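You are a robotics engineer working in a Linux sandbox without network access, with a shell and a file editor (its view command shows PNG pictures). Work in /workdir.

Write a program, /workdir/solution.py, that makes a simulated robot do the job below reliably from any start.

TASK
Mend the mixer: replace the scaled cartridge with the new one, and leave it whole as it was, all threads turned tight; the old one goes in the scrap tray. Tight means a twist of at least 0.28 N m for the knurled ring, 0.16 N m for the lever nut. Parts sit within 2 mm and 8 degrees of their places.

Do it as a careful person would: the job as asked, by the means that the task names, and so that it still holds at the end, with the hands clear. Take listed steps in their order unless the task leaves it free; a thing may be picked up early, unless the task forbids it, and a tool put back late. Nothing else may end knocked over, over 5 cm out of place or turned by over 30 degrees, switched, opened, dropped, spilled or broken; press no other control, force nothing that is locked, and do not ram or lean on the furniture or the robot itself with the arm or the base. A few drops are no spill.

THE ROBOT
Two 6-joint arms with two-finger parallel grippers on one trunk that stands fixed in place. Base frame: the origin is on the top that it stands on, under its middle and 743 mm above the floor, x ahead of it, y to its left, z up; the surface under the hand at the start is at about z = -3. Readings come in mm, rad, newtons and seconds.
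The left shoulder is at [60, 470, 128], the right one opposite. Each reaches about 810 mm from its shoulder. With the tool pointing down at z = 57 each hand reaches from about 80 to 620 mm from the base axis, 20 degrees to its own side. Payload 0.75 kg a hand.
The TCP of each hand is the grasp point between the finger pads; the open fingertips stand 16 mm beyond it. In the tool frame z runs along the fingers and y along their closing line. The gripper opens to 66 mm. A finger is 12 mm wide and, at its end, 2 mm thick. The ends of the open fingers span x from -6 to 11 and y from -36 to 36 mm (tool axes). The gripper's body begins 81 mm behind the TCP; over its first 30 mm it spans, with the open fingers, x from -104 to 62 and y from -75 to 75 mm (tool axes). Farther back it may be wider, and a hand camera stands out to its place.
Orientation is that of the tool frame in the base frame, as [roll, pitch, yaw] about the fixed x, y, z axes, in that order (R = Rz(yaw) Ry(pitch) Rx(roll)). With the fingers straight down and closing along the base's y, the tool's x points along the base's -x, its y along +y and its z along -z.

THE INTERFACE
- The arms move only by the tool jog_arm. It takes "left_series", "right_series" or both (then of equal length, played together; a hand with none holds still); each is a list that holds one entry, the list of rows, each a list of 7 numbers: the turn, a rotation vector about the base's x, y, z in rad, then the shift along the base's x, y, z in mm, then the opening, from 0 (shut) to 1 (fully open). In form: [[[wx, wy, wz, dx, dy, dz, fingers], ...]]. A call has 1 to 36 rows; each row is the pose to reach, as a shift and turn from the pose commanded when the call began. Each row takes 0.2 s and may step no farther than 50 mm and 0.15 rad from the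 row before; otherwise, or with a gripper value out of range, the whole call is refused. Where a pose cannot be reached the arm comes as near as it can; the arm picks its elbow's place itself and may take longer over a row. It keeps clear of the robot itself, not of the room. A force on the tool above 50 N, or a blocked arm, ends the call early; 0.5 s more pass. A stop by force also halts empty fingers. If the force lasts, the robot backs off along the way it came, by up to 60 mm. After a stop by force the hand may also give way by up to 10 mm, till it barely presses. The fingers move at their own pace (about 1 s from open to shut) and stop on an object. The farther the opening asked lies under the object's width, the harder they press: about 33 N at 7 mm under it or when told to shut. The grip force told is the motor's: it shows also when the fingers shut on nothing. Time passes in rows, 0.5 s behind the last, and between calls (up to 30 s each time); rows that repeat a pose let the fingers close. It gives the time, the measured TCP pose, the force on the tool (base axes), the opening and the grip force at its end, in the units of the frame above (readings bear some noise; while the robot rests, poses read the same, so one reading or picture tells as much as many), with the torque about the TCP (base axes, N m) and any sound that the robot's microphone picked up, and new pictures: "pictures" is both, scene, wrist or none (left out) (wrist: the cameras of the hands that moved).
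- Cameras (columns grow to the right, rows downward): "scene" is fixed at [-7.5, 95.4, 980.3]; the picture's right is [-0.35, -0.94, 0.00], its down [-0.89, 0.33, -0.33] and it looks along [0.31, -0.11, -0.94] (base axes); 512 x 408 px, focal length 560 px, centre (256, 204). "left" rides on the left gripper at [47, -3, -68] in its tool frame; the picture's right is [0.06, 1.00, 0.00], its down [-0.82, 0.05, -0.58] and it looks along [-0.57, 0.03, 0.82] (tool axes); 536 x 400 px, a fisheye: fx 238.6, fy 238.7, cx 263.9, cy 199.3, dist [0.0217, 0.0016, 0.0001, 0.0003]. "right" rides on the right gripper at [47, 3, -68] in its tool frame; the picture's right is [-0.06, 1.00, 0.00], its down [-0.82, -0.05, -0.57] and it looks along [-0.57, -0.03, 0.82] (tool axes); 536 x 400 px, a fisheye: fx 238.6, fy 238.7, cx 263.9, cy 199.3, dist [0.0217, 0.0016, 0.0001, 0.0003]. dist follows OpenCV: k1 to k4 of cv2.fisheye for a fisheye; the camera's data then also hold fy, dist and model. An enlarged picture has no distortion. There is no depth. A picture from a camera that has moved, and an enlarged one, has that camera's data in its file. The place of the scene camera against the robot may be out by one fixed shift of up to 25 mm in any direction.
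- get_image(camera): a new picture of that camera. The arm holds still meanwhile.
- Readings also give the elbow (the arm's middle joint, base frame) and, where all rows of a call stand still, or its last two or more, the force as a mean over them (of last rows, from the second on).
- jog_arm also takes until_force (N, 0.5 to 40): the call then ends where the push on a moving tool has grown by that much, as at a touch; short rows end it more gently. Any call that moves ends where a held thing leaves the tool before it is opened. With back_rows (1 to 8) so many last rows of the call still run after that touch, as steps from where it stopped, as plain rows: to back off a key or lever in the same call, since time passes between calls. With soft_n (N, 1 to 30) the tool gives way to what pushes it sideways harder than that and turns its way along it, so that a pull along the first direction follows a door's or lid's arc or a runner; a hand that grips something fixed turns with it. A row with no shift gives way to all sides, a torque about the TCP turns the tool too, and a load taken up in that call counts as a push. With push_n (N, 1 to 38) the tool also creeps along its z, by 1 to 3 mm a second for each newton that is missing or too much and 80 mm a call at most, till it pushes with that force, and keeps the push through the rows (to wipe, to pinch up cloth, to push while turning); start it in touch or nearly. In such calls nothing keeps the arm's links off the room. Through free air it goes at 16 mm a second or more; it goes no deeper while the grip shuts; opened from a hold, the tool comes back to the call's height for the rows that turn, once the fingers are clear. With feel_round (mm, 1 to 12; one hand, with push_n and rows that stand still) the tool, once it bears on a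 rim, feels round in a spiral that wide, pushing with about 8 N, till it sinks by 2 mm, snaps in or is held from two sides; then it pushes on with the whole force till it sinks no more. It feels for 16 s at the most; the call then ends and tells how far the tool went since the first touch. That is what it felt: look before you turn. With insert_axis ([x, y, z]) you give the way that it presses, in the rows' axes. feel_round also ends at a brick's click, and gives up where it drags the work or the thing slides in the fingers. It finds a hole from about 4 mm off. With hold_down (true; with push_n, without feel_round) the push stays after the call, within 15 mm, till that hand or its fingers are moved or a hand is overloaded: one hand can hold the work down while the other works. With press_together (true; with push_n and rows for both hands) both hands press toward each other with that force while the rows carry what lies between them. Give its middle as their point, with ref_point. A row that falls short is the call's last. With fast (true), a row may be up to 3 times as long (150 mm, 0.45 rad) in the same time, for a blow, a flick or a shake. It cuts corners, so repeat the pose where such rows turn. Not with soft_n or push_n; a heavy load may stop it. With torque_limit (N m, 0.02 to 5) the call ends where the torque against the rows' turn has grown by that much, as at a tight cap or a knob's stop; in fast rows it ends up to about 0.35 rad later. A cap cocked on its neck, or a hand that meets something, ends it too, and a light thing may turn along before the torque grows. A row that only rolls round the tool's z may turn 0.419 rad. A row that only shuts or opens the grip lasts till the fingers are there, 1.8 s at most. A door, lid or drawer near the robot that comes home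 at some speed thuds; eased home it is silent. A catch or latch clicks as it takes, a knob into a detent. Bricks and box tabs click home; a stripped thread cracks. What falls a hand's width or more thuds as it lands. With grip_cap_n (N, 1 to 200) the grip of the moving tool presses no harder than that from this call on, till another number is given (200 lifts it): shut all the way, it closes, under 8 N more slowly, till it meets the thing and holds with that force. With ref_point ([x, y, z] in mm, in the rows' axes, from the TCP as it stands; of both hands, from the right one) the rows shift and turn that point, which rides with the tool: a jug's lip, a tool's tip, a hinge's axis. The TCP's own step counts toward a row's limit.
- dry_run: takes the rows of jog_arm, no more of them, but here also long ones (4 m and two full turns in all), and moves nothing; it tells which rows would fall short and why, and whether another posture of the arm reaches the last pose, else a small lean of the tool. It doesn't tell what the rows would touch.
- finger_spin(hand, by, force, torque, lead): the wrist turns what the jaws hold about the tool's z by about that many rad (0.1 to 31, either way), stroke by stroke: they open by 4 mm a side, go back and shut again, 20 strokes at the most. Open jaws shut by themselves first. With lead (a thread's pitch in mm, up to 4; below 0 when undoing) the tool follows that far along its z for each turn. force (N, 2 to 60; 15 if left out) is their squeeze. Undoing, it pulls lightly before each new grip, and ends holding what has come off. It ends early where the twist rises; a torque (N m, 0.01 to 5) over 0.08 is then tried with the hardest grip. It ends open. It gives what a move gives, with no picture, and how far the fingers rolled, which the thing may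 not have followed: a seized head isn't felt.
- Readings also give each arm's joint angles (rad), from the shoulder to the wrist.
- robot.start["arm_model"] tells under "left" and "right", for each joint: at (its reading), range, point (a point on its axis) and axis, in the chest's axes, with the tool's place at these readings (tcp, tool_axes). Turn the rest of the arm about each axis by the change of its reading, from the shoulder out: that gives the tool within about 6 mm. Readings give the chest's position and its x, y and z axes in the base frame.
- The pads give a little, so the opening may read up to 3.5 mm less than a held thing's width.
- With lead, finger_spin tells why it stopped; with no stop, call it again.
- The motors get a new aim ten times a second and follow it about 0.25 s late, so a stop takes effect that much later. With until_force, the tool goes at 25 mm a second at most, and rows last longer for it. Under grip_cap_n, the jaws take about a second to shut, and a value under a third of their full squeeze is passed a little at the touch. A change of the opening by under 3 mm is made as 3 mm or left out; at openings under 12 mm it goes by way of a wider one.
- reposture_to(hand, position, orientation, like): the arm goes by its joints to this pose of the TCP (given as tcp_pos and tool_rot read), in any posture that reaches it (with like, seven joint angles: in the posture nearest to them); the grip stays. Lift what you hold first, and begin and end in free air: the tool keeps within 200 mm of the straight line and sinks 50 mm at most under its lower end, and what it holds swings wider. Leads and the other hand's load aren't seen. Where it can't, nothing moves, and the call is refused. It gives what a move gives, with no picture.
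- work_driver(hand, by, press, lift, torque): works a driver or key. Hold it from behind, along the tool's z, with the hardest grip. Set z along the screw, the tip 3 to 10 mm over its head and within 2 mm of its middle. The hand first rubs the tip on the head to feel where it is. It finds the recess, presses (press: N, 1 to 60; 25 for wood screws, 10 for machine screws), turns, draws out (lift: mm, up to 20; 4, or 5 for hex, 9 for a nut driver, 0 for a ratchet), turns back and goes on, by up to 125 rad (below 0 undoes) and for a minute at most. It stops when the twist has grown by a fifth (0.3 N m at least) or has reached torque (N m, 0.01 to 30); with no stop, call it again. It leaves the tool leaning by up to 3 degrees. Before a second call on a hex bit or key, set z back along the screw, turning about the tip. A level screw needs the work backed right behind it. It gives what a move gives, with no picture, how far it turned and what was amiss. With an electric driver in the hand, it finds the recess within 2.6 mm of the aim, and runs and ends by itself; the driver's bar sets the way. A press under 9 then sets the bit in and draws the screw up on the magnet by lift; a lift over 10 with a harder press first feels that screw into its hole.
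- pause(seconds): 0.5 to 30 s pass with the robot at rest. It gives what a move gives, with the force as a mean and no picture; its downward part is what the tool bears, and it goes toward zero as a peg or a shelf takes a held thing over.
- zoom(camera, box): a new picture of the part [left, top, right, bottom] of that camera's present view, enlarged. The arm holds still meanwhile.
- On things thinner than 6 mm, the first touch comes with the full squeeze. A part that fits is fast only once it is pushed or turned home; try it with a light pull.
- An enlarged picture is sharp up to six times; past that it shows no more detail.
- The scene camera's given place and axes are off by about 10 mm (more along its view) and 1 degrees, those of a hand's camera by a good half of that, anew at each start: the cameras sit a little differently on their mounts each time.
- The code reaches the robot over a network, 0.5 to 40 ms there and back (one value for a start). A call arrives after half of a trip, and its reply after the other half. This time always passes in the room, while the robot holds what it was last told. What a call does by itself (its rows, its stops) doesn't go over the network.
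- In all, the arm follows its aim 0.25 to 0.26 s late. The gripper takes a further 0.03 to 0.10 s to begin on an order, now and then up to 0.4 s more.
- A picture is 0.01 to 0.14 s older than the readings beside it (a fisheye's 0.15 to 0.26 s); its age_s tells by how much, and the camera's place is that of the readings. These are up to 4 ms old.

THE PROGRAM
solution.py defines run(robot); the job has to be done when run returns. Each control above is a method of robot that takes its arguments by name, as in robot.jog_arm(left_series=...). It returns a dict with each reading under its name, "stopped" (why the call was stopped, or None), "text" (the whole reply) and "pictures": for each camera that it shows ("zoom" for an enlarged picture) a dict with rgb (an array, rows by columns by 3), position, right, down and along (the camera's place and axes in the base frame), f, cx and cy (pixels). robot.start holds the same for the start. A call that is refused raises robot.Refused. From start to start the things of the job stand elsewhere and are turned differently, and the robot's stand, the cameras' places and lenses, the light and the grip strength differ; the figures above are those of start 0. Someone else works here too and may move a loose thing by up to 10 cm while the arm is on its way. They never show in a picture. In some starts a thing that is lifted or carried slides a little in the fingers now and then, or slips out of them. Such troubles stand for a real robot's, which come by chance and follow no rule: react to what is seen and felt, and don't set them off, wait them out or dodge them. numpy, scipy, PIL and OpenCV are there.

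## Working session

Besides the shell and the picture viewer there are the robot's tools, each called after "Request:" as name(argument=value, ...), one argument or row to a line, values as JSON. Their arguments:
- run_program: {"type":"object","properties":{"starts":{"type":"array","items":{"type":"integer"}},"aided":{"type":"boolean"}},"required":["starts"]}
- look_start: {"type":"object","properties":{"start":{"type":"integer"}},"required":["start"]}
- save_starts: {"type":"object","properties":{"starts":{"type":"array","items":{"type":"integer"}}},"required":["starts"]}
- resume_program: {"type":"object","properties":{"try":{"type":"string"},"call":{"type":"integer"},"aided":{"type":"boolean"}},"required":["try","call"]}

Start 0 reads:
time_s: 0.0
left_tcp_pos: [277.1, 79.8, 297.8]
left_tool_rot: [3.126, -0.009, 3.137]
left_ft_force: [0.0, 0.1, 0.1]
left_torque: [-0.06, 0.03, -0.04]
left_finger_gap: 65.9
left_grip_force: 0.1
left_joint angles: [1.063, 0.41, 0.0, 0.756, 0.0, 1.993, 1.058]
left_elbow: [144.9, 317.9, 379.0]
right_tcp_pos: [264.0, -116.0, 298.3]
right_tool_rot: [-3.13, -0.006, -3.14]
right_ft_force: [0.4, 0.4, -0.4]
right_torque: [0.04, -0.02, -0.01]
right_finger_gap: 65.9
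right_grip_force: 0.1
right_joint angles: [1.049, 0.229, 0.0, 1.033, 0.0, 1.894, 1.045]
right_elbow: [123.0, -361.1, 407.0]
chest position: [-0.0, 0.1, 128.0]
chest axes: [[1.0, -0.0002, 0.0], [0.0002, 1.0, 0.0], [0.0, 0.0, 1.0]]
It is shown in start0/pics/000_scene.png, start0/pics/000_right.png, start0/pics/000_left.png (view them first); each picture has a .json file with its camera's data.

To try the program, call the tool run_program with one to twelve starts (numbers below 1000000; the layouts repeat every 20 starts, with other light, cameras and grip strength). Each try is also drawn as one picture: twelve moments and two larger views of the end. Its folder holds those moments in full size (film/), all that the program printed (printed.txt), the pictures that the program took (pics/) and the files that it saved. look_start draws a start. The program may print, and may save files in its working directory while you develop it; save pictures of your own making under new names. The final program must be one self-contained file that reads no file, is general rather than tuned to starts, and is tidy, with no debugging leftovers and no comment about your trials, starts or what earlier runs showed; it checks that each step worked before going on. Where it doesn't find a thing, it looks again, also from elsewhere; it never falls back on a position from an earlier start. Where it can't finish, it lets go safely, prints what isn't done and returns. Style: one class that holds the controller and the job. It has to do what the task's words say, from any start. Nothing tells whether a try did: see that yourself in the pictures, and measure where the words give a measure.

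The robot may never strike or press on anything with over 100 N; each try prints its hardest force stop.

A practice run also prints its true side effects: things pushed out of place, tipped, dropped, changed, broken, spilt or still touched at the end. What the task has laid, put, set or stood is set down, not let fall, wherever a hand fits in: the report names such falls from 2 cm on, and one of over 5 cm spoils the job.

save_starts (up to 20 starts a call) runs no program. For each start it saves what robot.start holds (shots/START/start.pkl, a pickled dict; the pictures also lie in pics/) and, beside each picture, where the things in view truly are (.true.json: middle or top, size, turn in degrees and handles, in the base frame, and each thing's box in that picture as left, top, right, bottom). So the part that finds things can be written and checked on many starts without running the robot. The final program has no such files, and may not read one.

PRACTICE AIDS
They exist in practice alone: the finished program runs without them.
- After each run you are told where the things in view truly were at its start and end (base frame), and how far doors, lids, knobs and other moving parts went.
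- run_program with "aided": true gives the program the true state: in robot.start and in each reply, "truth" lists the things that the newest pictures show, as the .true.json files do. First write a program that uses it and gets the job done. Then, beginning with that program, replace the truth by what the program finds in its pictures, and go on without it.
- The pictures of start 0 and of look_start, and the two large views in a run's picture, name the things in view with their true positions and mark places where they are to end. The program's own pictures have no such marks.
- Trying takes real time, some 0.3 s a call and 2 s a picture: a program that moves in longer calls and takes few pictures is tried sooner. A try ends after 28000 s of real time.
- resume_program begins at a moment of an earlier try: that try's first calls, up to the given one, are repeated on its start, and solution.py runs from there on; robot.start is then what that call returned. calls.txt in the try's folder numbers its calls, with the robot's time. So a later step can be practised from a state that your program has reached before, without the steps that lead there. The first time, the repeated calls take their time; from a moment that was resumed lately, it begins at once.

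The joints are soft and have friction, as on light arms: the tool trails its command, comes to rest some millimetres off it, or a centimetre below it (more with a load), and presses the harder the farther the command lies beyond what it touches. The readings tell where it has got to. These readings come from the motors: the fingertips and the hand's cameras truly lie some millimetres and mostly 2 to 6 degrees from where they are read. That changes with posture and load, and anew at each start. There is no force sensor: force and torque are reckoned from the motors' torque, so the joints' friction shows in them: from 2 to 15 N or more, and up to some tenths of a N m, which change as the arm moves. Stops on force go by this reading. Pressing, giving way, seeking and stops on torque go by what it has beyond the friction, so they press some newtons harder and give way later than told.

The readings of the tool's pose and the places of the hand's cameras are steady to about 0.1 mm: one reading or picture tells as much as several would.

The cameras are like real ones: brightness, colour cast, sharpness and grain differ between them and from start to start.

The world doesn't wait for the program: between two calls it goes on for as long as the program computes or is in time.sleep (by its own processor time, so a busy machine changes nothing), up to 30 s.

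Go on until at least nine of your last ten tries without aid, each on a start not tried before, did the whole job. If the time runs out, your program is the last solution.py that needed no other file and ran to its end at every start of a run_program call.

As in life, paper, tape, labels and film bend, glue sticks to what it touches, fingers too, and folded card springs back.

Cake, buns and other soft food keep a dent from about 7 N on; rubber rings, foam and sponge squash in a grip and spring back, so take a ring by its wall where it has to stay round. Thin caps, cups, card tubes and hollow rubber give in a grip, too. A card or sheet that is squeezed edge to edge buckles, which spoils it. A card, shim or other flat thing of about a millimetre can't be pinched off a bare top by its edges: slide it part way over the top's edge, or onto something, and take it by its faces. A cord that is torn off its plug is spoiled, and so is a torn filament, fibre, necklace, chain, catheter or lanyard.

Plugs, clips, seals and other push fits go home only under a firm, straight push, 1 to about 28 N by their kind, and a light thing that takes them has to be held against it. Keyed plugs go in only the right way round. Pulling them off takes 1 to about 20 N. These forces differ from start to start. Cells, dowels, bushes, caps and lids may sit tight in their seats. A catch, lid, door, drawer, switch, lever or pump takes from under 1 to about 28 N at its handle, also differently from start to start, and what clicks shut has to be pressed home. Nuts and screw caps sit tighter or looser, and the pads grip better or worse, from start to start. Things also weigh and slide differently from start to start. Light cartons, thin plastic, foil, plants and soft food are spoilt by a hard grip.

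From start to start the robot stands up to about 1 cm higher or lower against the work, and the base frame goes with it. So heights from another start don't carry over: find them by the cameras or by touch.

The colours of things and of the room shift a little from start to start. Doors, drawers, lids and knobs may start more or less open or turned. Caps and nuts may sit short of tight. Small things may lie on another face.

```bash
cd /workdir; ls -laR . | head -50; cat start0/pics/*.json; nproc; free -g; python3 -V
```

```text
.:
total 16
drwxr-xr-x  4 agent agent 4096 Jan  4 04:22 .
drwxr-xr-x 22 root  root  4096 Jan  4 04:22 ..
drwxr-xr-x  2 agent agent 4096 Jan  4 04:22 pics
drwxr-xr-x  3 agent agent 4096 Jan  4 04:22 start0

./pics:
total 8
drwxr-xr-x 2 agent agent 4096 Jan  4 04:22 .
drwxr-xr-x 4 agent agent 4096 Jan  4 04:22 ..

./start0:
total 12
drwxr-xr-x 3 agent agent 4096 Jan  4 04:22 .
drwxr-xr-x 4 agent agent 4096 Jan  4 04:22 ..
drwxr-xr-x 2 agent agent 4096 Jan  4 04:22 pics

./start0/pics:
total 916
drwxr-xr-x 2 agent agent   4096 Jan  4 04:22 .
drwxr-xr-x 3 agent agent   4096 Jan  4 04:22 ..
-rw-r--r-- 1 agent agent    267 Jan  1  1970 000_left.json
-rw-r--r-- 1 agent agent 265898 Jan  1  1970 000_left.png
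-rw-r--r-- 1 agent agent    271 Jan  1  1970 000_right.json
-rw-r--r-- 1 agent agent 304110 Jan  1  1970 000_right.png
-rw-r--r-- 1 agent agent    194 Jan  1  1970 000_scene.json
-rw-r--r-- 1 agent agent 341255 Jan  1  1970 000_scene.png
{"position": [230.0, 75.2, 366.4], "right": [-0.0562, 0.9983, 0.0145], "down": [0.8218, 0.038, 0.5684], "along": [0.567, 0.0438, -0.8226], "f": 238.6, "cx": 263.9, "cy": 199.3, "fy": 238.7, "dist": [0.0217, 0.0016, 0.0001, 0.0003], "model": "fisheye", "age_s": 0.219}{"position": [218.3, -111.9, 365.5], "right": [0.0554, 0.9983, -0.014], "down": [0.8203, -0.0375, 0.5707], "along": [0.5693, -0.0431, -0.8211], "f": 238.6, "cx": 263.9, "cy": 199.3, "fy": 238.7, "dist": [0.0217, 0.0016, 0.0001, 0.0003], "model": "fisheye", "age_s": 0.17}{"position": [-7.5, 95.4, 980.3], "right": [-0.3464, -0.9381, 0.0], "down": [-0.8858, 0.3271, -0.3293], "along": [0.3089, -0.1141, -0.9442], "f": 560.5, "cx": 256.0, "cy": 204.0, "age_s": 0.071}2
               total        used        free      shared  buff/cache   available
Mem:               3           0           3           0           0           3
Swap:              0           0           0
Python 3.13.15
```

View /workdir/start0/pics/000_scene.png

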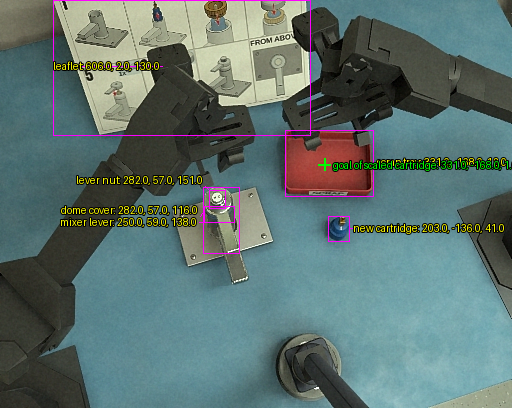

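View /workdir/start0/pics/000_right.png

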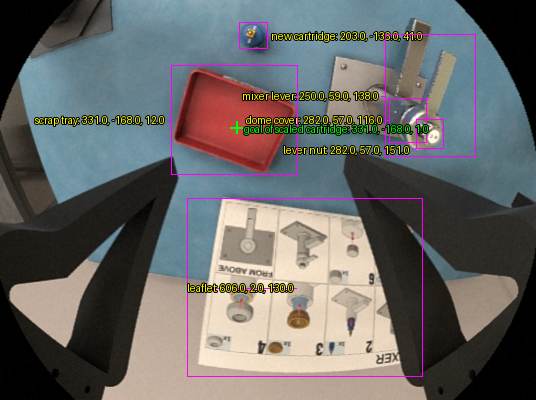

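View /workdir/start0/pics/000_left.png

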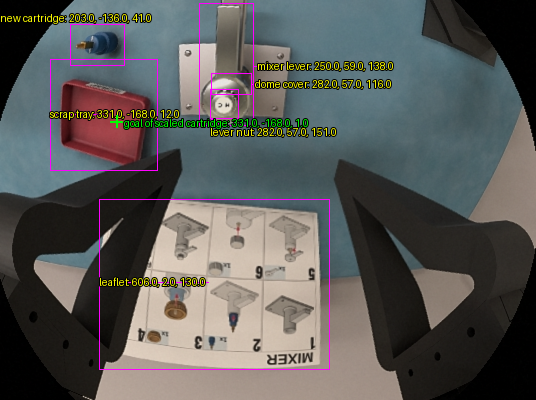

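Request:
save_starts(
  starts=[0,1,2,3,4,5,6,7,8,9,10,11,12,13,14,15,16,17,18,19],
)

```text
shots/0: start.pkl, pics/000_scene.true.json, pics/000_right.true.json, pics/000_left.true.json
shots/1: start.pkl, pics/000_scene.true.json, pics/000_right.true.json, pics/000_left.true.json
shots/2: start.pkl, pics/000_scene.true.json, pics/000_right.true.json, pics/000_left.true.json
shots/3: start.pkl, pics/000_scene.true.json, pics/000_right.true.json, pics/000_left.true.json
shots/4: start.pkl, pics/000_scene.true.json, pics/000_right.true.json, pics/000_left.true.json
shots/5: start.pkl, pics/000_scene.true.json, pics/000_right.true.json, pics/000_left.true.json
shots/6: start.pkl, pics/000_scene.true.json, pics/000_right.true.json, pics/000_left.true.json
shots/7: start.pkl, pics/000_scene.true.json, pics/000_right.true.json, pics/000_left.true.json
shots/8: start.pkl, pics/000_scene.true.json, pics/000_right.true.json, pics/000_left.true.json
shots/9: start.pkl, pics/000_scene.true.json, pics/000_right.true.json, pics/000_left.true.json
shots/10: start.pkl, pics/000_scene.true.json, pics/000_right.true.json, pics/000_left.true.json
shots/11: start.pkl, pics/000_scene.true.json, pics/000_right.true.json, pics/000_left.true.json
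shots/12: start.pkl, pics/000_scene.true.json, pics/000_right.true.json, pics/000_left.true.json
shots/13: start.pkl, pics/000_scene.true.json, pics/000_right.true.json, pics/000_left.true.json
shots/14: start.pkl, pics/000_scene.true.json, pics/000_right.true.json, pics/000_left.true.json
shots/15: start.pkl, pics/000_scene.true.json, pics/000_right.true.json, pics/000_left.true.json
shots/16: start.pkl, pics/000_scene.true.json, pics/000_right.true.json, pics/000_left.true.json
shots/17: start.pkl, pics/000_scene.true.json, pics/000_right.true.json, pics/000_left.true.json
shots/18: start.pkl, pics/000_scene.true.json, pics/000_right.true.json, pics/000_left.true.json
shots/19: start.pkl, pics/000_scene.true.json, pics/000_right.true.json, pics/000_left.true.json
```

```bash
cd /workdir; ls shots/0 shots/0/pics; cat shots/0/pics/*.true.json; python3 -c "
import pickle,pprint
d=pickle.load(open('shots/0/start.pkl','rb'))
for k,v in d.items():
    if k=='pictures':
        for c,p in v.items():
            print(c,{a:(b if a!='rgb' else b.shape) for a,b in p.items()})
    else: print(k,':',v)
"; pip list 2>/dev/null
```

```text
shots/0:
pics
start.pkl

shots/0/pics:
000_left.json
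000_left.png
000_left.true.json
000_right.json
000_right.png
000_right.true.json
000_scene.json
000_scene.png
000_scene.true.json
{"time_s": 0.0, "things": [{"name": "new cartridge", "centre": [203.0, -136.0, 41.0], "size": [35.0, 35.0, 87.0], "yaw": -110.0, "tilt": 0, "foot_top_z": [-3.0, 84.0], "box": [70, 24, 124, 65]}, {"name": "mixer lever", "centre": [250.0, 59.0, 138.0], "size": [48.0, 113.0, 22.0], "yaw": -93.0, "tilt": 0, "foot_top_z": [127.0, 149.0], "box": [199, 3, 253, 125]}, {"name": "dome cover", "centre": [282.0, 57.0, 116.0], "size": [48.0, 48.0, 21.0], "yaw": -93.0, "tilt": 0, "foot_top_z": [105.0, 126.0], "box": [211, 73, 251, 94]}, {"name": "lever nut", "centre": [282.0, 57.0, 151.0], "size": [24.0, 24.0, 15.0], "yaw": -93.0, "tilt": 0, "foot_top_z": [144.0, 159.0], "box": [210, 89, 238, 118]}, {"name": "scrap tray", "top": [331.0, -168.0, 1.0], "size": [154.0, 114.0], "yaw": -111.0}, {"name": "scrap tray", "centre": [331.0, -168.0, 12.0], "size": [160.0, 120.0, 30.0], "yaw": -111.0, "tilt": 0, "foot_top_z": [-3.0, 27.0], "box": [50, 59, 157, 170]}, {"name": "leaflet", "centre": [606.0, 2.0, 130.0], "size": [420.0, 193.0, 265.0], "yaw": -98.0, "tilt": 0, "foot_top_z": [-3.0, 263.0], "box": [99, 199, 329, 369]}]}{"time_s": 0.0, "things": [{"name": "new cartridge", "centre": [203.0, -136.0, 41.0], "size": [35.0, 35.0, 87.0], "yaw": -110.0, "tilt": 0, "foot_top_z": [-3.0, 84.0], "box": [239, 22, 267, 48]}, {"name": "mixer lever", "centre": [250.0, 59.0, 138.0], "size": [48.0, 113.0, 22.0], "yaw": -93.0, "tilt": 0, "foot_top_z": [127.0, 149.0], "box": [385, 34, 475, 156]}, {"name": "dome cover", "centre": [282.0, 57.0, 116.0], "size": [48.0, 48.0, 21.0], "yaw": -93.0, "tilt": 0, "foot_top_z": [105.0, 126.0], "box": [389, 98, 426, 142]}, {"name": "lever nut",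 "centre": [282.0, 57.0, 151.0], "size": [24.0, 24.0, 15.0], "yaw": -93.0, "tilt": 0, "foot_top_z": [144.0, 159.0], "box": [416, 119, 443, 148]}, {"name": "scrap tray", "top": [331.0, -168.0, 1.0], "size": [154.0, 114.0], "yaw": -111.0}, {"name": "scrap tray", "centre": [331.0, -168.0, 12.0], "size": [160.0, 120.0, 30.0], "yaw": -111.0, "tilt": 0, "foot_top_z": [-3.0, 27.0], "box": [171, 65, 297, 174]}, {"name": "leaflet", "centre": [606.0, 2.0, 130.0], "size": [420.0, 193.0, 265.0], "yaw": -98.0, "tilt": 0, "foot_top_z": [-3.0, 263.0], "box": [187, 198, 422, 376]}]}{"time_s": 0.0, "things": [{"name": "new cartridge", "centre": [203.0, -136.0, 41.0], "size": [35.0, 35.0, 87.0], "yaw": -110.0, "tilt": 0, "foot_top_z": [-3.0, 84.0], "box": [328, 216, 349, 241]}, {"name": "mixer lever", "centre": [250.0, 59.0, 138.0], "size": [48.0, 113.0, 22.0], "yaw": -93.0, "tilt": 0, "foot_top_z": [127.0, 149.0], "box": [203, 187, 239, 253]}, {"name": "dome cover", "centre": [282.0, 57.0, 116.0], "size": [48.0, 48.0, 21.0], "yaw": -93.0, "tilt": 0, "foot_top_z": [105.0, 126.0], "box": [204, 206, 234, 222]}, {"name": "lever nut", "centre": [282.0, 57.0, 151.0], "size": [24.0, 24.0, 15.0], "yaw": -93.0, "tilt": 0, "foot_top_z": [144.0, 159.0], "box": [209, 190, 225, 208]}, {"name": "scrap tray", "top": [331.0, -168.0, 1.0], "size": [154.0, 114.0], "yaw": -111.0}, {"name": "scrap tray", "centre": [331.0, -168.0, 12.0], "size": [160.0, 120.0, 30.0], "yaw": -111.0, "tilt": 0, "foot_top_z": [-3.0, 27.0], "box": [285, 130, 373, 196]}, {"name": "leaflet", "centre": [606.0, 2.0, 130.0], "size": [420.0, 193.0, 265.0], "yaw": -98.0, "tilt": 0, "foot_top_z": [-3.0, 263.0], "box": [53, 0, 310, 135]}]}stopped : None
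text : time_s: 0.0
left_tcp_pos: [277.1, 79.8, 297.8]
left_tool_rot: [3.126, -0.009, 3.137]
left_ft_force: [0.0, 0.1, 0.1]
left_torque: [-0.06, 0.03, -0.04]
left_finger_gap: 65.9
left_grip_force: 0.1
left_joint angles: [1.063, 0.41, 0.0, 0.756, 0.0, 1.993, 1.058]
left_elbow: [144.9, 317.9, 379.0]
right_tcp_pos: [264.0, -116.0, 298.3]
right_tool_rot: [-3.13, -0.006, -3.14]
right_ft_force: [0.4, 0.4, -0.4]
right_torque: [0.04, -0.02, -0.01]
right_finger_gap: 65.9
right_grip_force: 0.1
right_joint angles: [1.049, 0.229, 0.0, 1.033, 0.0, 1.894, 1.045]
right_elbow: [123.0, -361.1, 407.0]
chest position: [-0.0, 0.1, 128.0]
chest axes: [[1.0, -0.0002, 0.0], [0.0002, 1.0, 0.0], [0.0, 0.0, 1.0]]
time_s : 0.0
left_tcp_pos : [277.1, 79.8, 297.8]
left_tool_rot : [3.126, -0.009, 3.137]
left_ft_force : [0.0, 0.1, 0.1]
left_torque : [-0.06, 0.03, -0.04]
left_finger_gap : 65.9
left_grip_force : 0.1
left_joint angles : [1.063, 0.41, 0.0, 0.756, 0.0, 1.993, 1.058]
left_elbow : [144.9, 317.9, 379.0]
right_tcp_pos : [264.0, -116.0, 298.3]
right_tool_rot : [-3.13, -0.006, -3.14]
right_ft_force : [0.4, 0.4, -0.4]
right_torque : [0.04, -0.02, -0.01]
right_finger_gap : 65.9
right_grip_force : 0.1
right_joint angles : [1.049, 0.229, 0.0, 1.033, 0.0, 1.894, 1.045]
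right_elbow : [123.0, -361.1, 407.0]
chest position : [-0.0, 0.1, 128.0]
chest axes : [[1.0, -0.0002, 0.0], [0.0002, 1.0, 0.0], [0.0, 0.0, 1.0]]
scene {'position': array([ -7.5,  95.4, 980.3]), 'right': array([-0.3464, -0.9381,  0.    ]), 'down': array([-0.8858,  0.3271, -0.3293]), 'along': array([ 0.3089, -0.1141, -0.9442]), 'f': 560.5, 'cx': 256.0, 'cy': 204.0, 'age_s': 0.071, 'rgb': (408, 512, 3)}
right {'position': array([ 218.3, -111.9,  365.5]), 'right': array([ 0.0554,  0.9983, -0.014 ]), 'down': array([ 0.8203, -0.0375,  0.5707]), 'along': array([ 0.5693, -0.0431, -0.8211]), 'f': 238.6, 'cx': 263.9, 'cy': 199.3, 'fy': 238.7, 'dist': array([0.0217, 0.0016, 0.0001, 0.0003]), 'model': 'fisheye', 'age_s': 0.17, 'rgb': (400, 536, 3)}
left {'position': array([230. ,  75.2, 366.4]), 'right': array([-0.0562,  0.9983,  0.0145]), 'down': array([0.8218, 0.038 , 0.5684]), 'along': array([ 0.567 ,  0.0438, -0.8226]), 'f': 238.6, 'cx': 263.9, 'cy': 199.3, 'fy': 238.7, 'dist': array([0.0217, 0.0016, 0.0001, 0.0003]), 'model': 'fisheye', 'age_s': 0.219, 'rgb': (400, 536, 3)}
arm_model : {'left': {'at': [1.06308, 0.4098, 0.00017, 0.75643, 0.0007, 1.99317, 1.05697], 'range': [[-3.05433, 3.05433], [-1.81514, 1.22173], [0.0, 0.0], [0.03491, 3.10669], [-3.05433, 3.05433], [-1.8326, 2.19911], [-3.05433, 3.05433]], 'point': [[60.0, 470.0, -48.0], [60.0, 470.0, 0.0], [60.0, 470.0, 0.0], [144.7, 317.8, 251.5], [234.0, 157.2, 330.2], [278.7, 76.8, 369.6], [277.8, 78.4, 264.8]], 'axis': [[0.0, 0.0, -1.0], [0.8739, 0.4862, 0.0], [0.0, 0.0, 0.0], [0.8739, 0.4862, 0.0], [-0.4469, 0.8033, -0.3936], [0.874, 0.4859, -0.0006], [0.0092, -0.0152, 0.9998]], 'slides': [False, False, False, False, False, False, False], 'tcp': [277.0, 79.9, 169.9], 'tool_axes': [[-1.0, 0.0055, 0.0085], [0.0056, 0.9999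, 0.0151], [-0.0084, 0.0152, -0.9999]]}, 'right': {'at': [1.04842, 0.22811, 0.0, 1.03376, -0.0007, 1.89421, 1.0451], 'range': [[-3.05433, 3.05433], [-1.81514, 1.22173], [0.0, 0.0], [0.03491, 3.10669], [-3.05433, 3.05433], [-1.8326, 2.19911], [-3.05433, 3.05433]], 'point': [[60.0, -470.0, -48.0], [60.0, -470.0, 0.0], [60.0, -470.0, 0.0], [122.8, -360.9, 278.8], [217.9, -195.8, 339.6], [265.4, -113.3, 370.0], [264.7, -114.6, 265.3]], 'axis': [[0.0, 0.0, 1.0], [-0.8666, 0.499, 0.0], [0.0, 0.0, 0.0], [-0.8666, 0.499, 0.0], [0.4753, 0.8256, 0.3041], [-0.8665, 0.4992, -0.0007], [-0.0066, -0.0129, -0.9999]], 'slides': [False, False, False, False, False, False, False], 'tcp': [264.1, -115.8, 170.3], 'tool_axes': [[-1.0, -0.0022, 0.0058], [-0.0023, 0.9999, -0.0129], [-0.0058, -0.0129, -0.9999]]}}
```

```bash
cd /workdir; python3 -c "
import json,glob
from PIL import Image
for s in range(20):
    d={}
    for c in ['scene','left','right']:
        for t in json.load(open(f'shots/{s}/pics/000_{c}.true.json'))['things']:
            if 'centre' in t: d[t['name']]=t
    print(s, ' | '.join(f\"{k[:11]} {[int(x) for x in v['centre']]} y{int(v['yaw'])}\" for k,v in d.items()))
for s in range(0,20,4):
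    pass
W=Image.new('RGB',(512*4,408*3))
for s in range(12):
    W.paste(Image.open(f'shots/{s}/pics/000_scene.png'),(512*(s%4),408*(s//4)))
W.save('m1.png')
W=Image.new('RGB',(512*4,408*2))
for s in range(8):
    W.paste(Image.open(f'shots/{s+12}/pics/000_scene.png'),(512*(s%4),408*(s//4)))
W.save('m2.png')
import pickle
for s in range(20):
    d=pickle.load(open(f'shots/{s}/start.pkl','rb'))
    print(s,d['left_tcp_pos'],d['right_tcp_pos'],d['scene']['position'] if 'scene' in d else d['pictures']['scene']['position'], d['pictures']['left']['f'])
"
```

```text
0 new cartrid [203, -136, 41] y-110 | mixer lever [250, 59, 138] y-93 | dome cover [282, 57, 116] y-93 | lever nut [282, 57, 151] y-93 | scrap tray [331, -168, 12] y-111 | leaflet [606, 2, 130] y-98
1 new cartrid [253, 282, 42] y-60 | mixer lever [148, 188, 137] y-77 | dome cover [179, 195, 117] y-77 | lever nut [179, 195, 154] y36 | leaflet [500, 350, 131] y-87
2 new cartrid [88, 28, 39] y-6 | mixer lever [270, 88, 135] y-105 | dome cover [302, 79, 114] y-105 | lever nut [302, 79, 151] y-166 | scrap tray [277, -187, 11] y-95 | leaflet [555, 94, 128] y-94
3 new cartrid [120, 39, 40] y-60 | mixer lever [266, 109, 138] y-103 | dome cover [298, 101, 116] y-103 | lever nut [298, 101, 151] y-103 | scrap tray [277, -203, 12] y-127 | leaflet [541, -66, 130] y-110
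4 new cartrid [125, 55, 35] y-140 | mixer lever [242, 136, 132] y-98 | dome cover [274, 132, 110] y-98 | lever nut [274, 132, 146] y-18 | leaflet [575, 212, 124] y-101
5 new cartrid [273, -53, 42] y-56 | mixer lever [288, 76, 139] y-85 | dome cover [321, 79, 117] y-85 | lever nut [321, 79, 153] y29 | leaflet [547, 210, 131] y-84 | scrap tray [459, -159, 14] y-158
6 new cartrid [172, -131, 41] y-110 | mixer lever [202, 122, 139] y-83 | dome cover [235, 126, 117] y-83 | lever nut [235, 126, 152] y-83 | scrap tray [335, -112, 13] y-92 | leaflet [552, 114, 131] y-81
7 new cartrid [166, -102, 42] y-107 | mixer lever [229, 110, 140] y-91 | dome cover [262, 109, 118] y-91 | lever nut [262, 109, 153] y-91 | scrap tray [317, -156, 14] y-92 | leaflet [528, 208, 132] y-89
8 new cartrid [125, 25, 41] y-89 | mixer lever [191, 70, 138] y-95 | dome cover [223, 67, 116] y-95 | lever nut [223, 67, 152] y22 | leaflet [520, 152, 130] y-108 | scrap tray [274, -217, 13] y-106
9 new cartrid [230, -69, 37] y-25 | mixer lever [253, 146, 134] y-93 | dome cover [285, 144, 113] y-93 | lever nut [285, 144, 149] y51 | leaflet [606, 133, 127] y-80 | scrap tray [343, -46, 9] y-94
10 new cartrid [36, 125, 37] y-148 | mixer lever [190, 214, 134] y-76 | dome cover [222, 222, 112] y-76 | lever nut [222, 222, 148] y-76 | leaflet [527, 332, 126] y-93
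11 new cartrid [173, 14, 34] y-91 | mixer lever [264, 118, 130] y-98 | dome cover [297, 114, 110] y-98 | lever nut [297, 114, 146] y-40 | leaflet [637, -44, 124] y-105
12 new cartrid [207, -22, 35] y-133 | mixer lever [274, 109, 130] y-88 | dome cover [307, 110, 110] y-88 | lever nut [307, 110, 147] y-64 | scrap tray [339, -132, 6] y-102 | leaflet [627, 28, 124] y-95
13 new cartrid [325, 151, 42] y-111 | mixer lever [192, 145, 139] y-92 | dome cover [224, 144, 117] y-92 | lever nut [224, 144, 152] y-92 | leaflet [548, 231, 131] y-96
14 new cartrid [142, 8, 42] y-67 | mixer lever [213, 160, 137] y-78 | dome cover [245, 166, 118] y-78 | lever nut [245, 166, 154] y-7 | leaflet [579, 181, 132] y-90
15 new cartrid [135, 14, 42] y-41 | mixer lever [277, 97, 137] y-88 | dome cover [309, 98, 117] y-88 | lever nut [309, 98, 153] y-121 | scrap tray [388, -49, 13] y7 | leaflet [646, 49, 131] y-83
16 new cartrid [111, 152, 38] y35 | mixer lever [193, 66, 135] y-78 | dome cover [225, 73, 113] y-78 | lever nut [225, 73, 148] y4 | leaflet [443, 191, 127] y-86
17 new cartrid [147, -30, 37] y-149 | mixer lever [283, 133, 134] y-85 | dome cover [315, 136, 112] y-85 | lever nut [315, 136, 147] y-85 | leaflet [550, 269, 126] y-81 | scrap tray [432, -88, 8] y-86
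18 new cartrid [120, -93, 37] y-178 | mixer lever [216, 96, 134] y-93 | dome cover [248, 94, 112] y-93 | lever nut [248, 94, 148] y-93 | scrap tray [283, -221, 9] y-77 | leaflet [576, 10, 126] y-106
19 new cartrid [161, 93, 39] y-85 | mixer lever [241, 110, 137] y-103 | dome cover [273, 102, 115] y-103 | lever nut [273, 102, 150] y-103 | scrap tray [158, -83, 11] y-150 | leaflet [578, 94, 129] y-82
0 [277.1, 79.8, 297.8] [264.0, -116.0, 298.3] [ -7.5  95.4 980.3] 238.6
1 [292.6, 354.1, 300.5] [300.5, -469.0, 325.0] [-193.1   39.6 1128.8] 238.6
2 [264.5, 116.4, 296.3] [273.8, -91.4, 296.8] [-174.5  108.1 1364.5] 238.6
3 [312.6, 165.1, 298.2] [274.0, -91.8, 317.9] [-118.6   73.4  988.1] 238.6
4 [270.5, 228.0, 335.1] [300.8, -470.4, 324.8] [  23.1  333.1 1107. ] 238.6
5 [307.5, 173.8, 299.3] [276.0, -83.0, 299.0] [-287.7  491.5  689.2] 238.6
6 [297.2, 190.7, 299.1] [281.9, -62.1, 298.3] [  28.2 -219.   977.4] 238.6
7 [261.7, 121.9, 299.8] [281.2, -63.4, 299.6] [-257.4  771.  1071.7] 238.6
8 [310.7, 168.5, 298.5] [271.5, -97.3, 299.0] [-154.5  -11.6 1037.1] 238.6
9 [322.8, 265.7, 295.7] [300.3, -469.9, 324.6] [  89.   -53.5 1072.9] 238.6
10 [255.1, 332.5, 360.8] [300.5, -469.7, 324.5] [-1110.8 -1331.2  1528.8] 238.6
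11 [305.7, 177.3, 292.1] [300.5, -469.9, 324.9] [ -84.1  114.4 1386.2] 238.6
12 [297.8, 190.5, 293.1] [277.3, -80.0, 291.6] [ 44.1 127.3 980.8] 238.6
13 [331.3, 368.8, 300.4] [300.5, -470.3, 325.0] [-142.7 -117.  1095.1] 238.6
14 [310.5, 280.8, 301.0] [300.7, -470.4, 324.4] [ -10.4 -353.4 1088.4] 238.6
15 [282.0, 214.2, 300.0] [276.5, -81.7, 298.6] [-107.6  322.  1323.1] 238.6
16 [278.3, 219.5, 296.0] [300.3, -469.4, 324.5] [-139.7  -53.9 1096.9] 238.6
17 [321.5, 267.3, 294.6] [278.9, -73.3, 293.0] [-145.9  365.4 1365.3] 238.6
18 [308.6, 172.5, 294.7] [277.7, -78.3, 293.5] [-356.7 -385.4  781.4] 238.6
19 [313.3, 277.4, 297.2] [284.5, -49.9, 296.1] [ 91.4  59.  977.1] 238.6
```

View /workdir/m1.png

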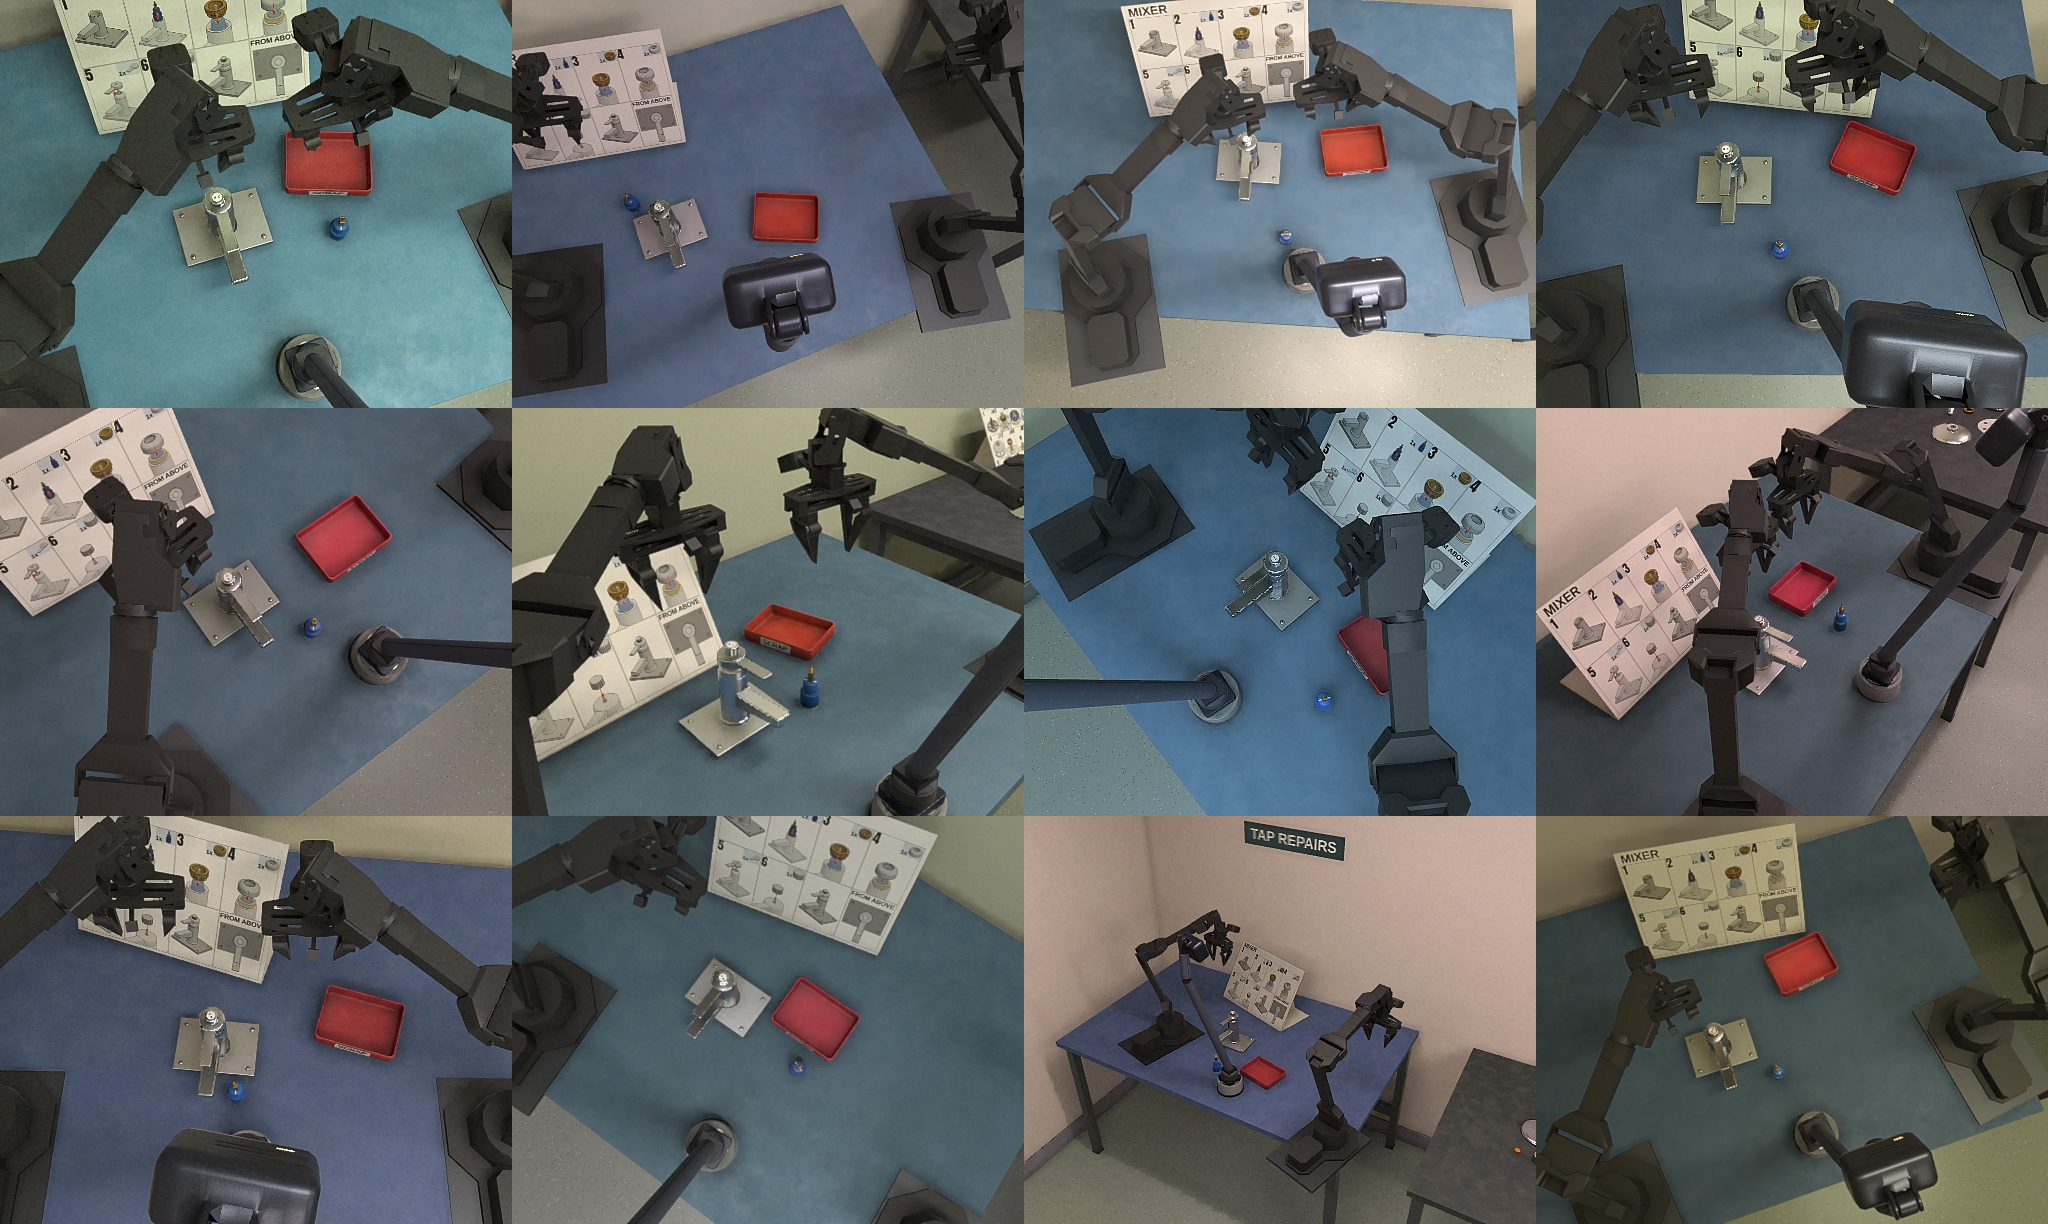

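View /workdir/m2.png

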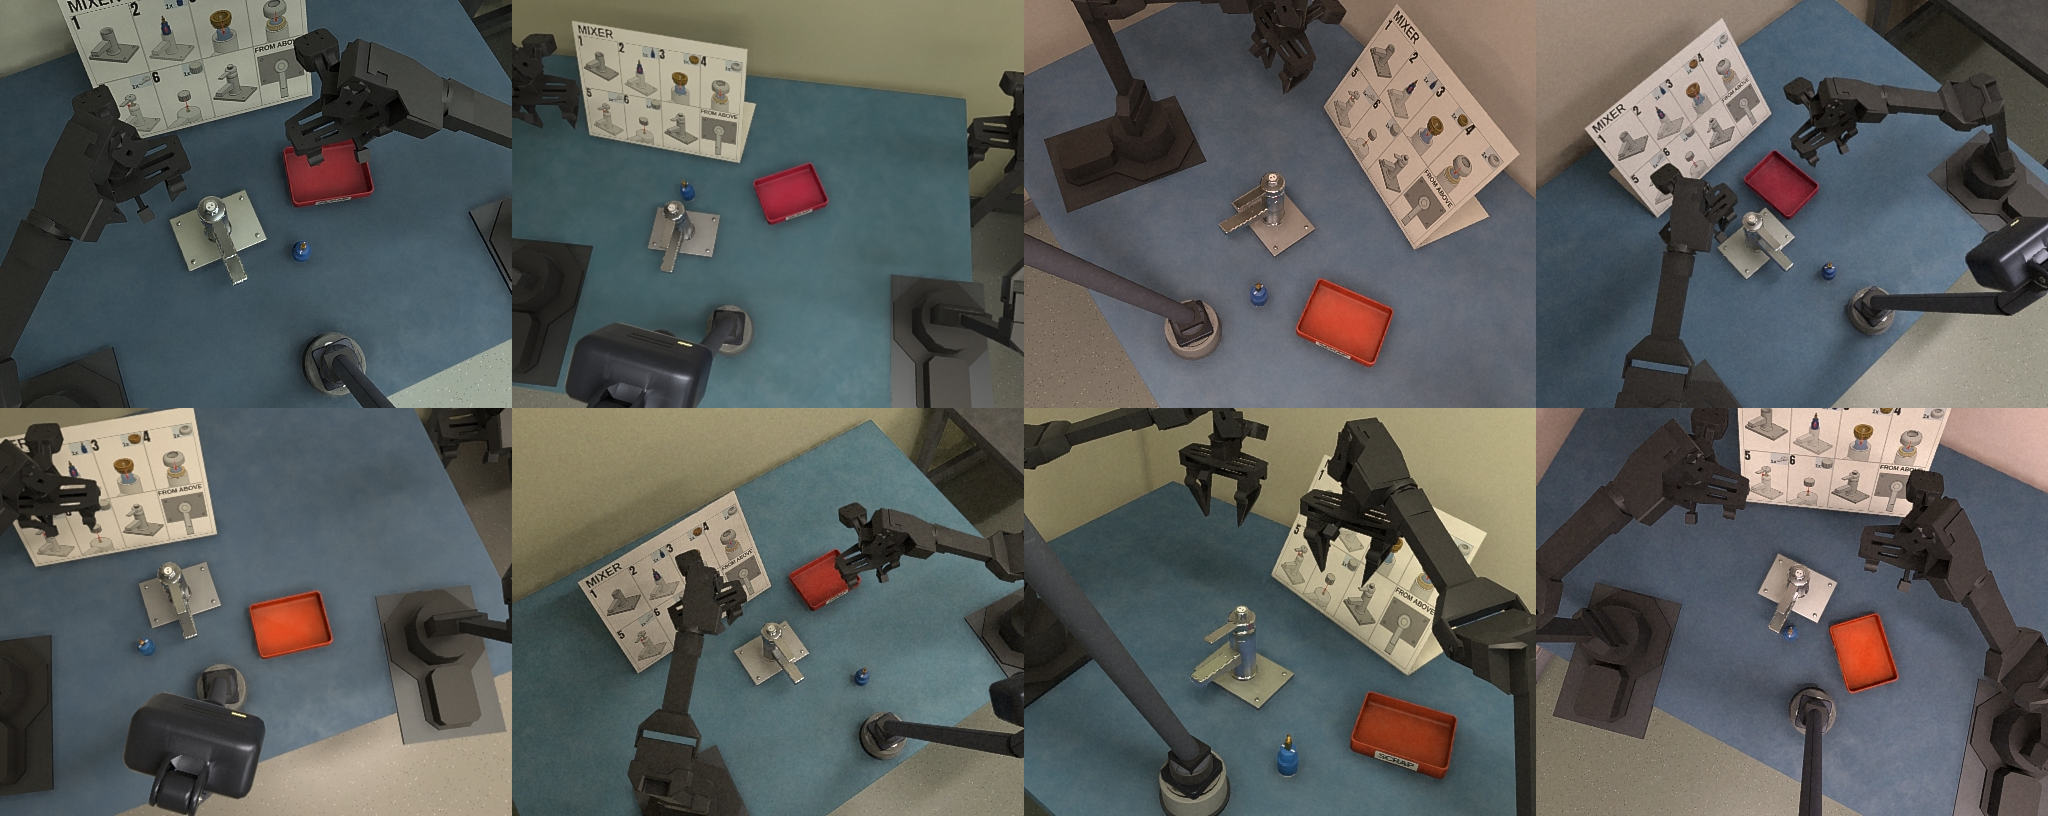

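```bash
cd /workdir; cat > solution.py <<'E'
import numpy as np
def run(robot):
    r=robot.zoom(camera='left',box=[100,190,340,380])
    r=robot.zoom(camera='left',box=[130,200,230,280])
    r=robot.zoom(camera='left',box=[210,200,330,290])
    r=robot.zoom(camera='left',box=[130,270,230,360])
    r=robot.zoom(camera='left',box=[210,280,330,370])
    r=robot.zoom(camera='right',box=[200,190,320,280])
    r=robot.zoom(camera='right',box=[200,270,340,370])
    r=robot.zoom(camera='right',box=[350,30,480,160])
    r=robot.zoom(camera='left',box=[170,30,290,130])
    r=robot.zoom(camera='left',box=[60,15,140,75])
    r=robot.zoom(camera='right',box=[225,10,285,60])
    print(r['text'])
    print({k:v for k,v in r['pictures']['zoom'].items() if k!='rgb'}, r['pictures']['zoom']['rgb'].shape)
E
```

```text
(no output)
```

Request:
run_program(
  starts=[0],
  aided=true,
)

```text
start 0: the program ran to its end; ended at 0 s after 11 calls; force stops 0; side effects: none; picture: runs/002_start0/film.png
truly, at the start (base frame, mm): new cartridge middle [203.0, -136.0, 41.0], turned -110.0 degrees; mixer lever middle [250.0, 59.0, 138.0], turned -93.0 degrees; dome cover middle [282.0, 57.0, 116.0], turned -93.0 degrees; lever nut middle [282.0, 57.0, 151.0], turned -93.0 degrees; scrap tray top [331.0, -168.0, 1.0], turned -111.0 degrees; scrap tray middle [331.0, -168.0, 12.0], turned -111.0 degrees; leaflet middle [606.0, 2.0, 130.0], turned -98.0 degrees
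truly, at the end (base frame, mm): new cartridge middle [203.0, -136.0, 41.0], turned -110.0 degrees; mixer lever middle [250.0, 59.0, 138.0], turned -93.0 degrees; dome cover middle [282.0, 57.0, 116.0], turned -93.0 degrees; lever nut middle [282.0, 57.0, 151.0], turned -93.0 degrees; scrap tray top [331.0, -168.0, 1.0], turned -111.0 degrees; scrap tray middle [331.0, -168.0, 12.0], turned -111.0 degrees; leaflet middle [606.0, 2.0, 130.0], turned -98.0 degrees
6.41 times; it has an f, cx and cy of its own
{'position': array([ 218.3, -111.8,  365.5]), 'right': array([ 0.0552,  0.9984, -0.014 ]), 'down': array([ 0.8203, -0.0373,  0.5707]), 'along': array([ 0.5693, -0.043 , -0.8211]), 'f': 1529.9, 'cx': 340.9, 'cy': 1537.2, 'age_s': 0.166} (536, 536, 3)
```

```bash
cd /workdir; ls runs/* runs/*/pics; cat runs/002_start0/printed.txt runs/002_start0/calls.txt; cat > mont.py <<'E'
import sys
from PIL import Image, ImageDraw
def mont(files,out,cols=3,size=None,rot=False):
    ims=[Image.open(f).convert('RGB') for f in files]
    if rot: ims=[i.rotate(180) for i in ims]
    if size: ims=[i.resize((size,int(size*i.height/i.width))) for i in ims]
    w=max(i.width for i in ims);h=max(i.height for i in ims)
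    rows=(len(ims)+cols-1)//cols
    W=Image.new('RGB',(w*cols,h*rows))
    d=ImageDraw.Draw(W)
    for k,i in enumerate(ims):
        W.paste(i,(w*(k%cols),h*(k//cols)))
        d.text((w*(k%cols)+3,h*(k//cols)+3),files[k].replace('runs/','').replace('/pics',''),fill=(255,255,0))
    W.save(out)
if __name__=='__main__':
    import argparse
    p=argparse.ArgumentParser();p.add_argument('files',nargs='+');p.add_argument('-o',default='m.png');p.add_argument('-c',type=int,default=3);p.add_argument('-s',type=int);p.add_argument('-r',action='store_true')
    a=p.parse_args();mont(a.files,a.o,a.c,a.s,a.r)
E
python3 mont.py runs/002_start0/pics/*zoom*.png -r -c 4
```

```text
runs/002_start0:
calls.txt
film
film.png
pics
printed.txt
solution.py

runs/002_start0/pics:
000_left.json
000_left.png
000_right.json
000_right.png
000_scene.json
000_scene.png
001_zoom.json
001_zoom.png
002_zoom.json
002_zoom.png
003_zoom.json
003_zoom.png
004_zoom.json
004_zoom.png
005_zoom.json
005_zoom.png
006_zoom.json
006_zoom.png
007_zoom.json
007_zoom.png
008_zoom.json
008_zoom.png
009_zoom.json
009_zoom.png
010_zoom.json
010_zoom.png
011_zoom.json
011_zoom.png
6.41 times; it has an f, cx and cy of its own
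{'position': array([ 218.3, -111.8,  365.5]), 'right': array([ 0.0552,  0.9984, -0.014 ]), 'down': array([ 0.8203, -0.0373,  0.5707]), 'along': array([ 0.5693, -0.043 , -0.8211]), 'f': 1529.9, 'cx': 340.9, 'cy': 1537.2, 'age_s': 0.166} (536, 536, 3)
1 0.0 s zoom
2 0.0 s zoom
3 0.1 s zoom
4 0.1 s zoom
5 0.1 s zoom
6 0.1 s zoom
7 0.1 s zoom
8 0.1 s zoom
9 0.1 s zoom
10 0.1 s zoom
11 0.1 s zoom
```

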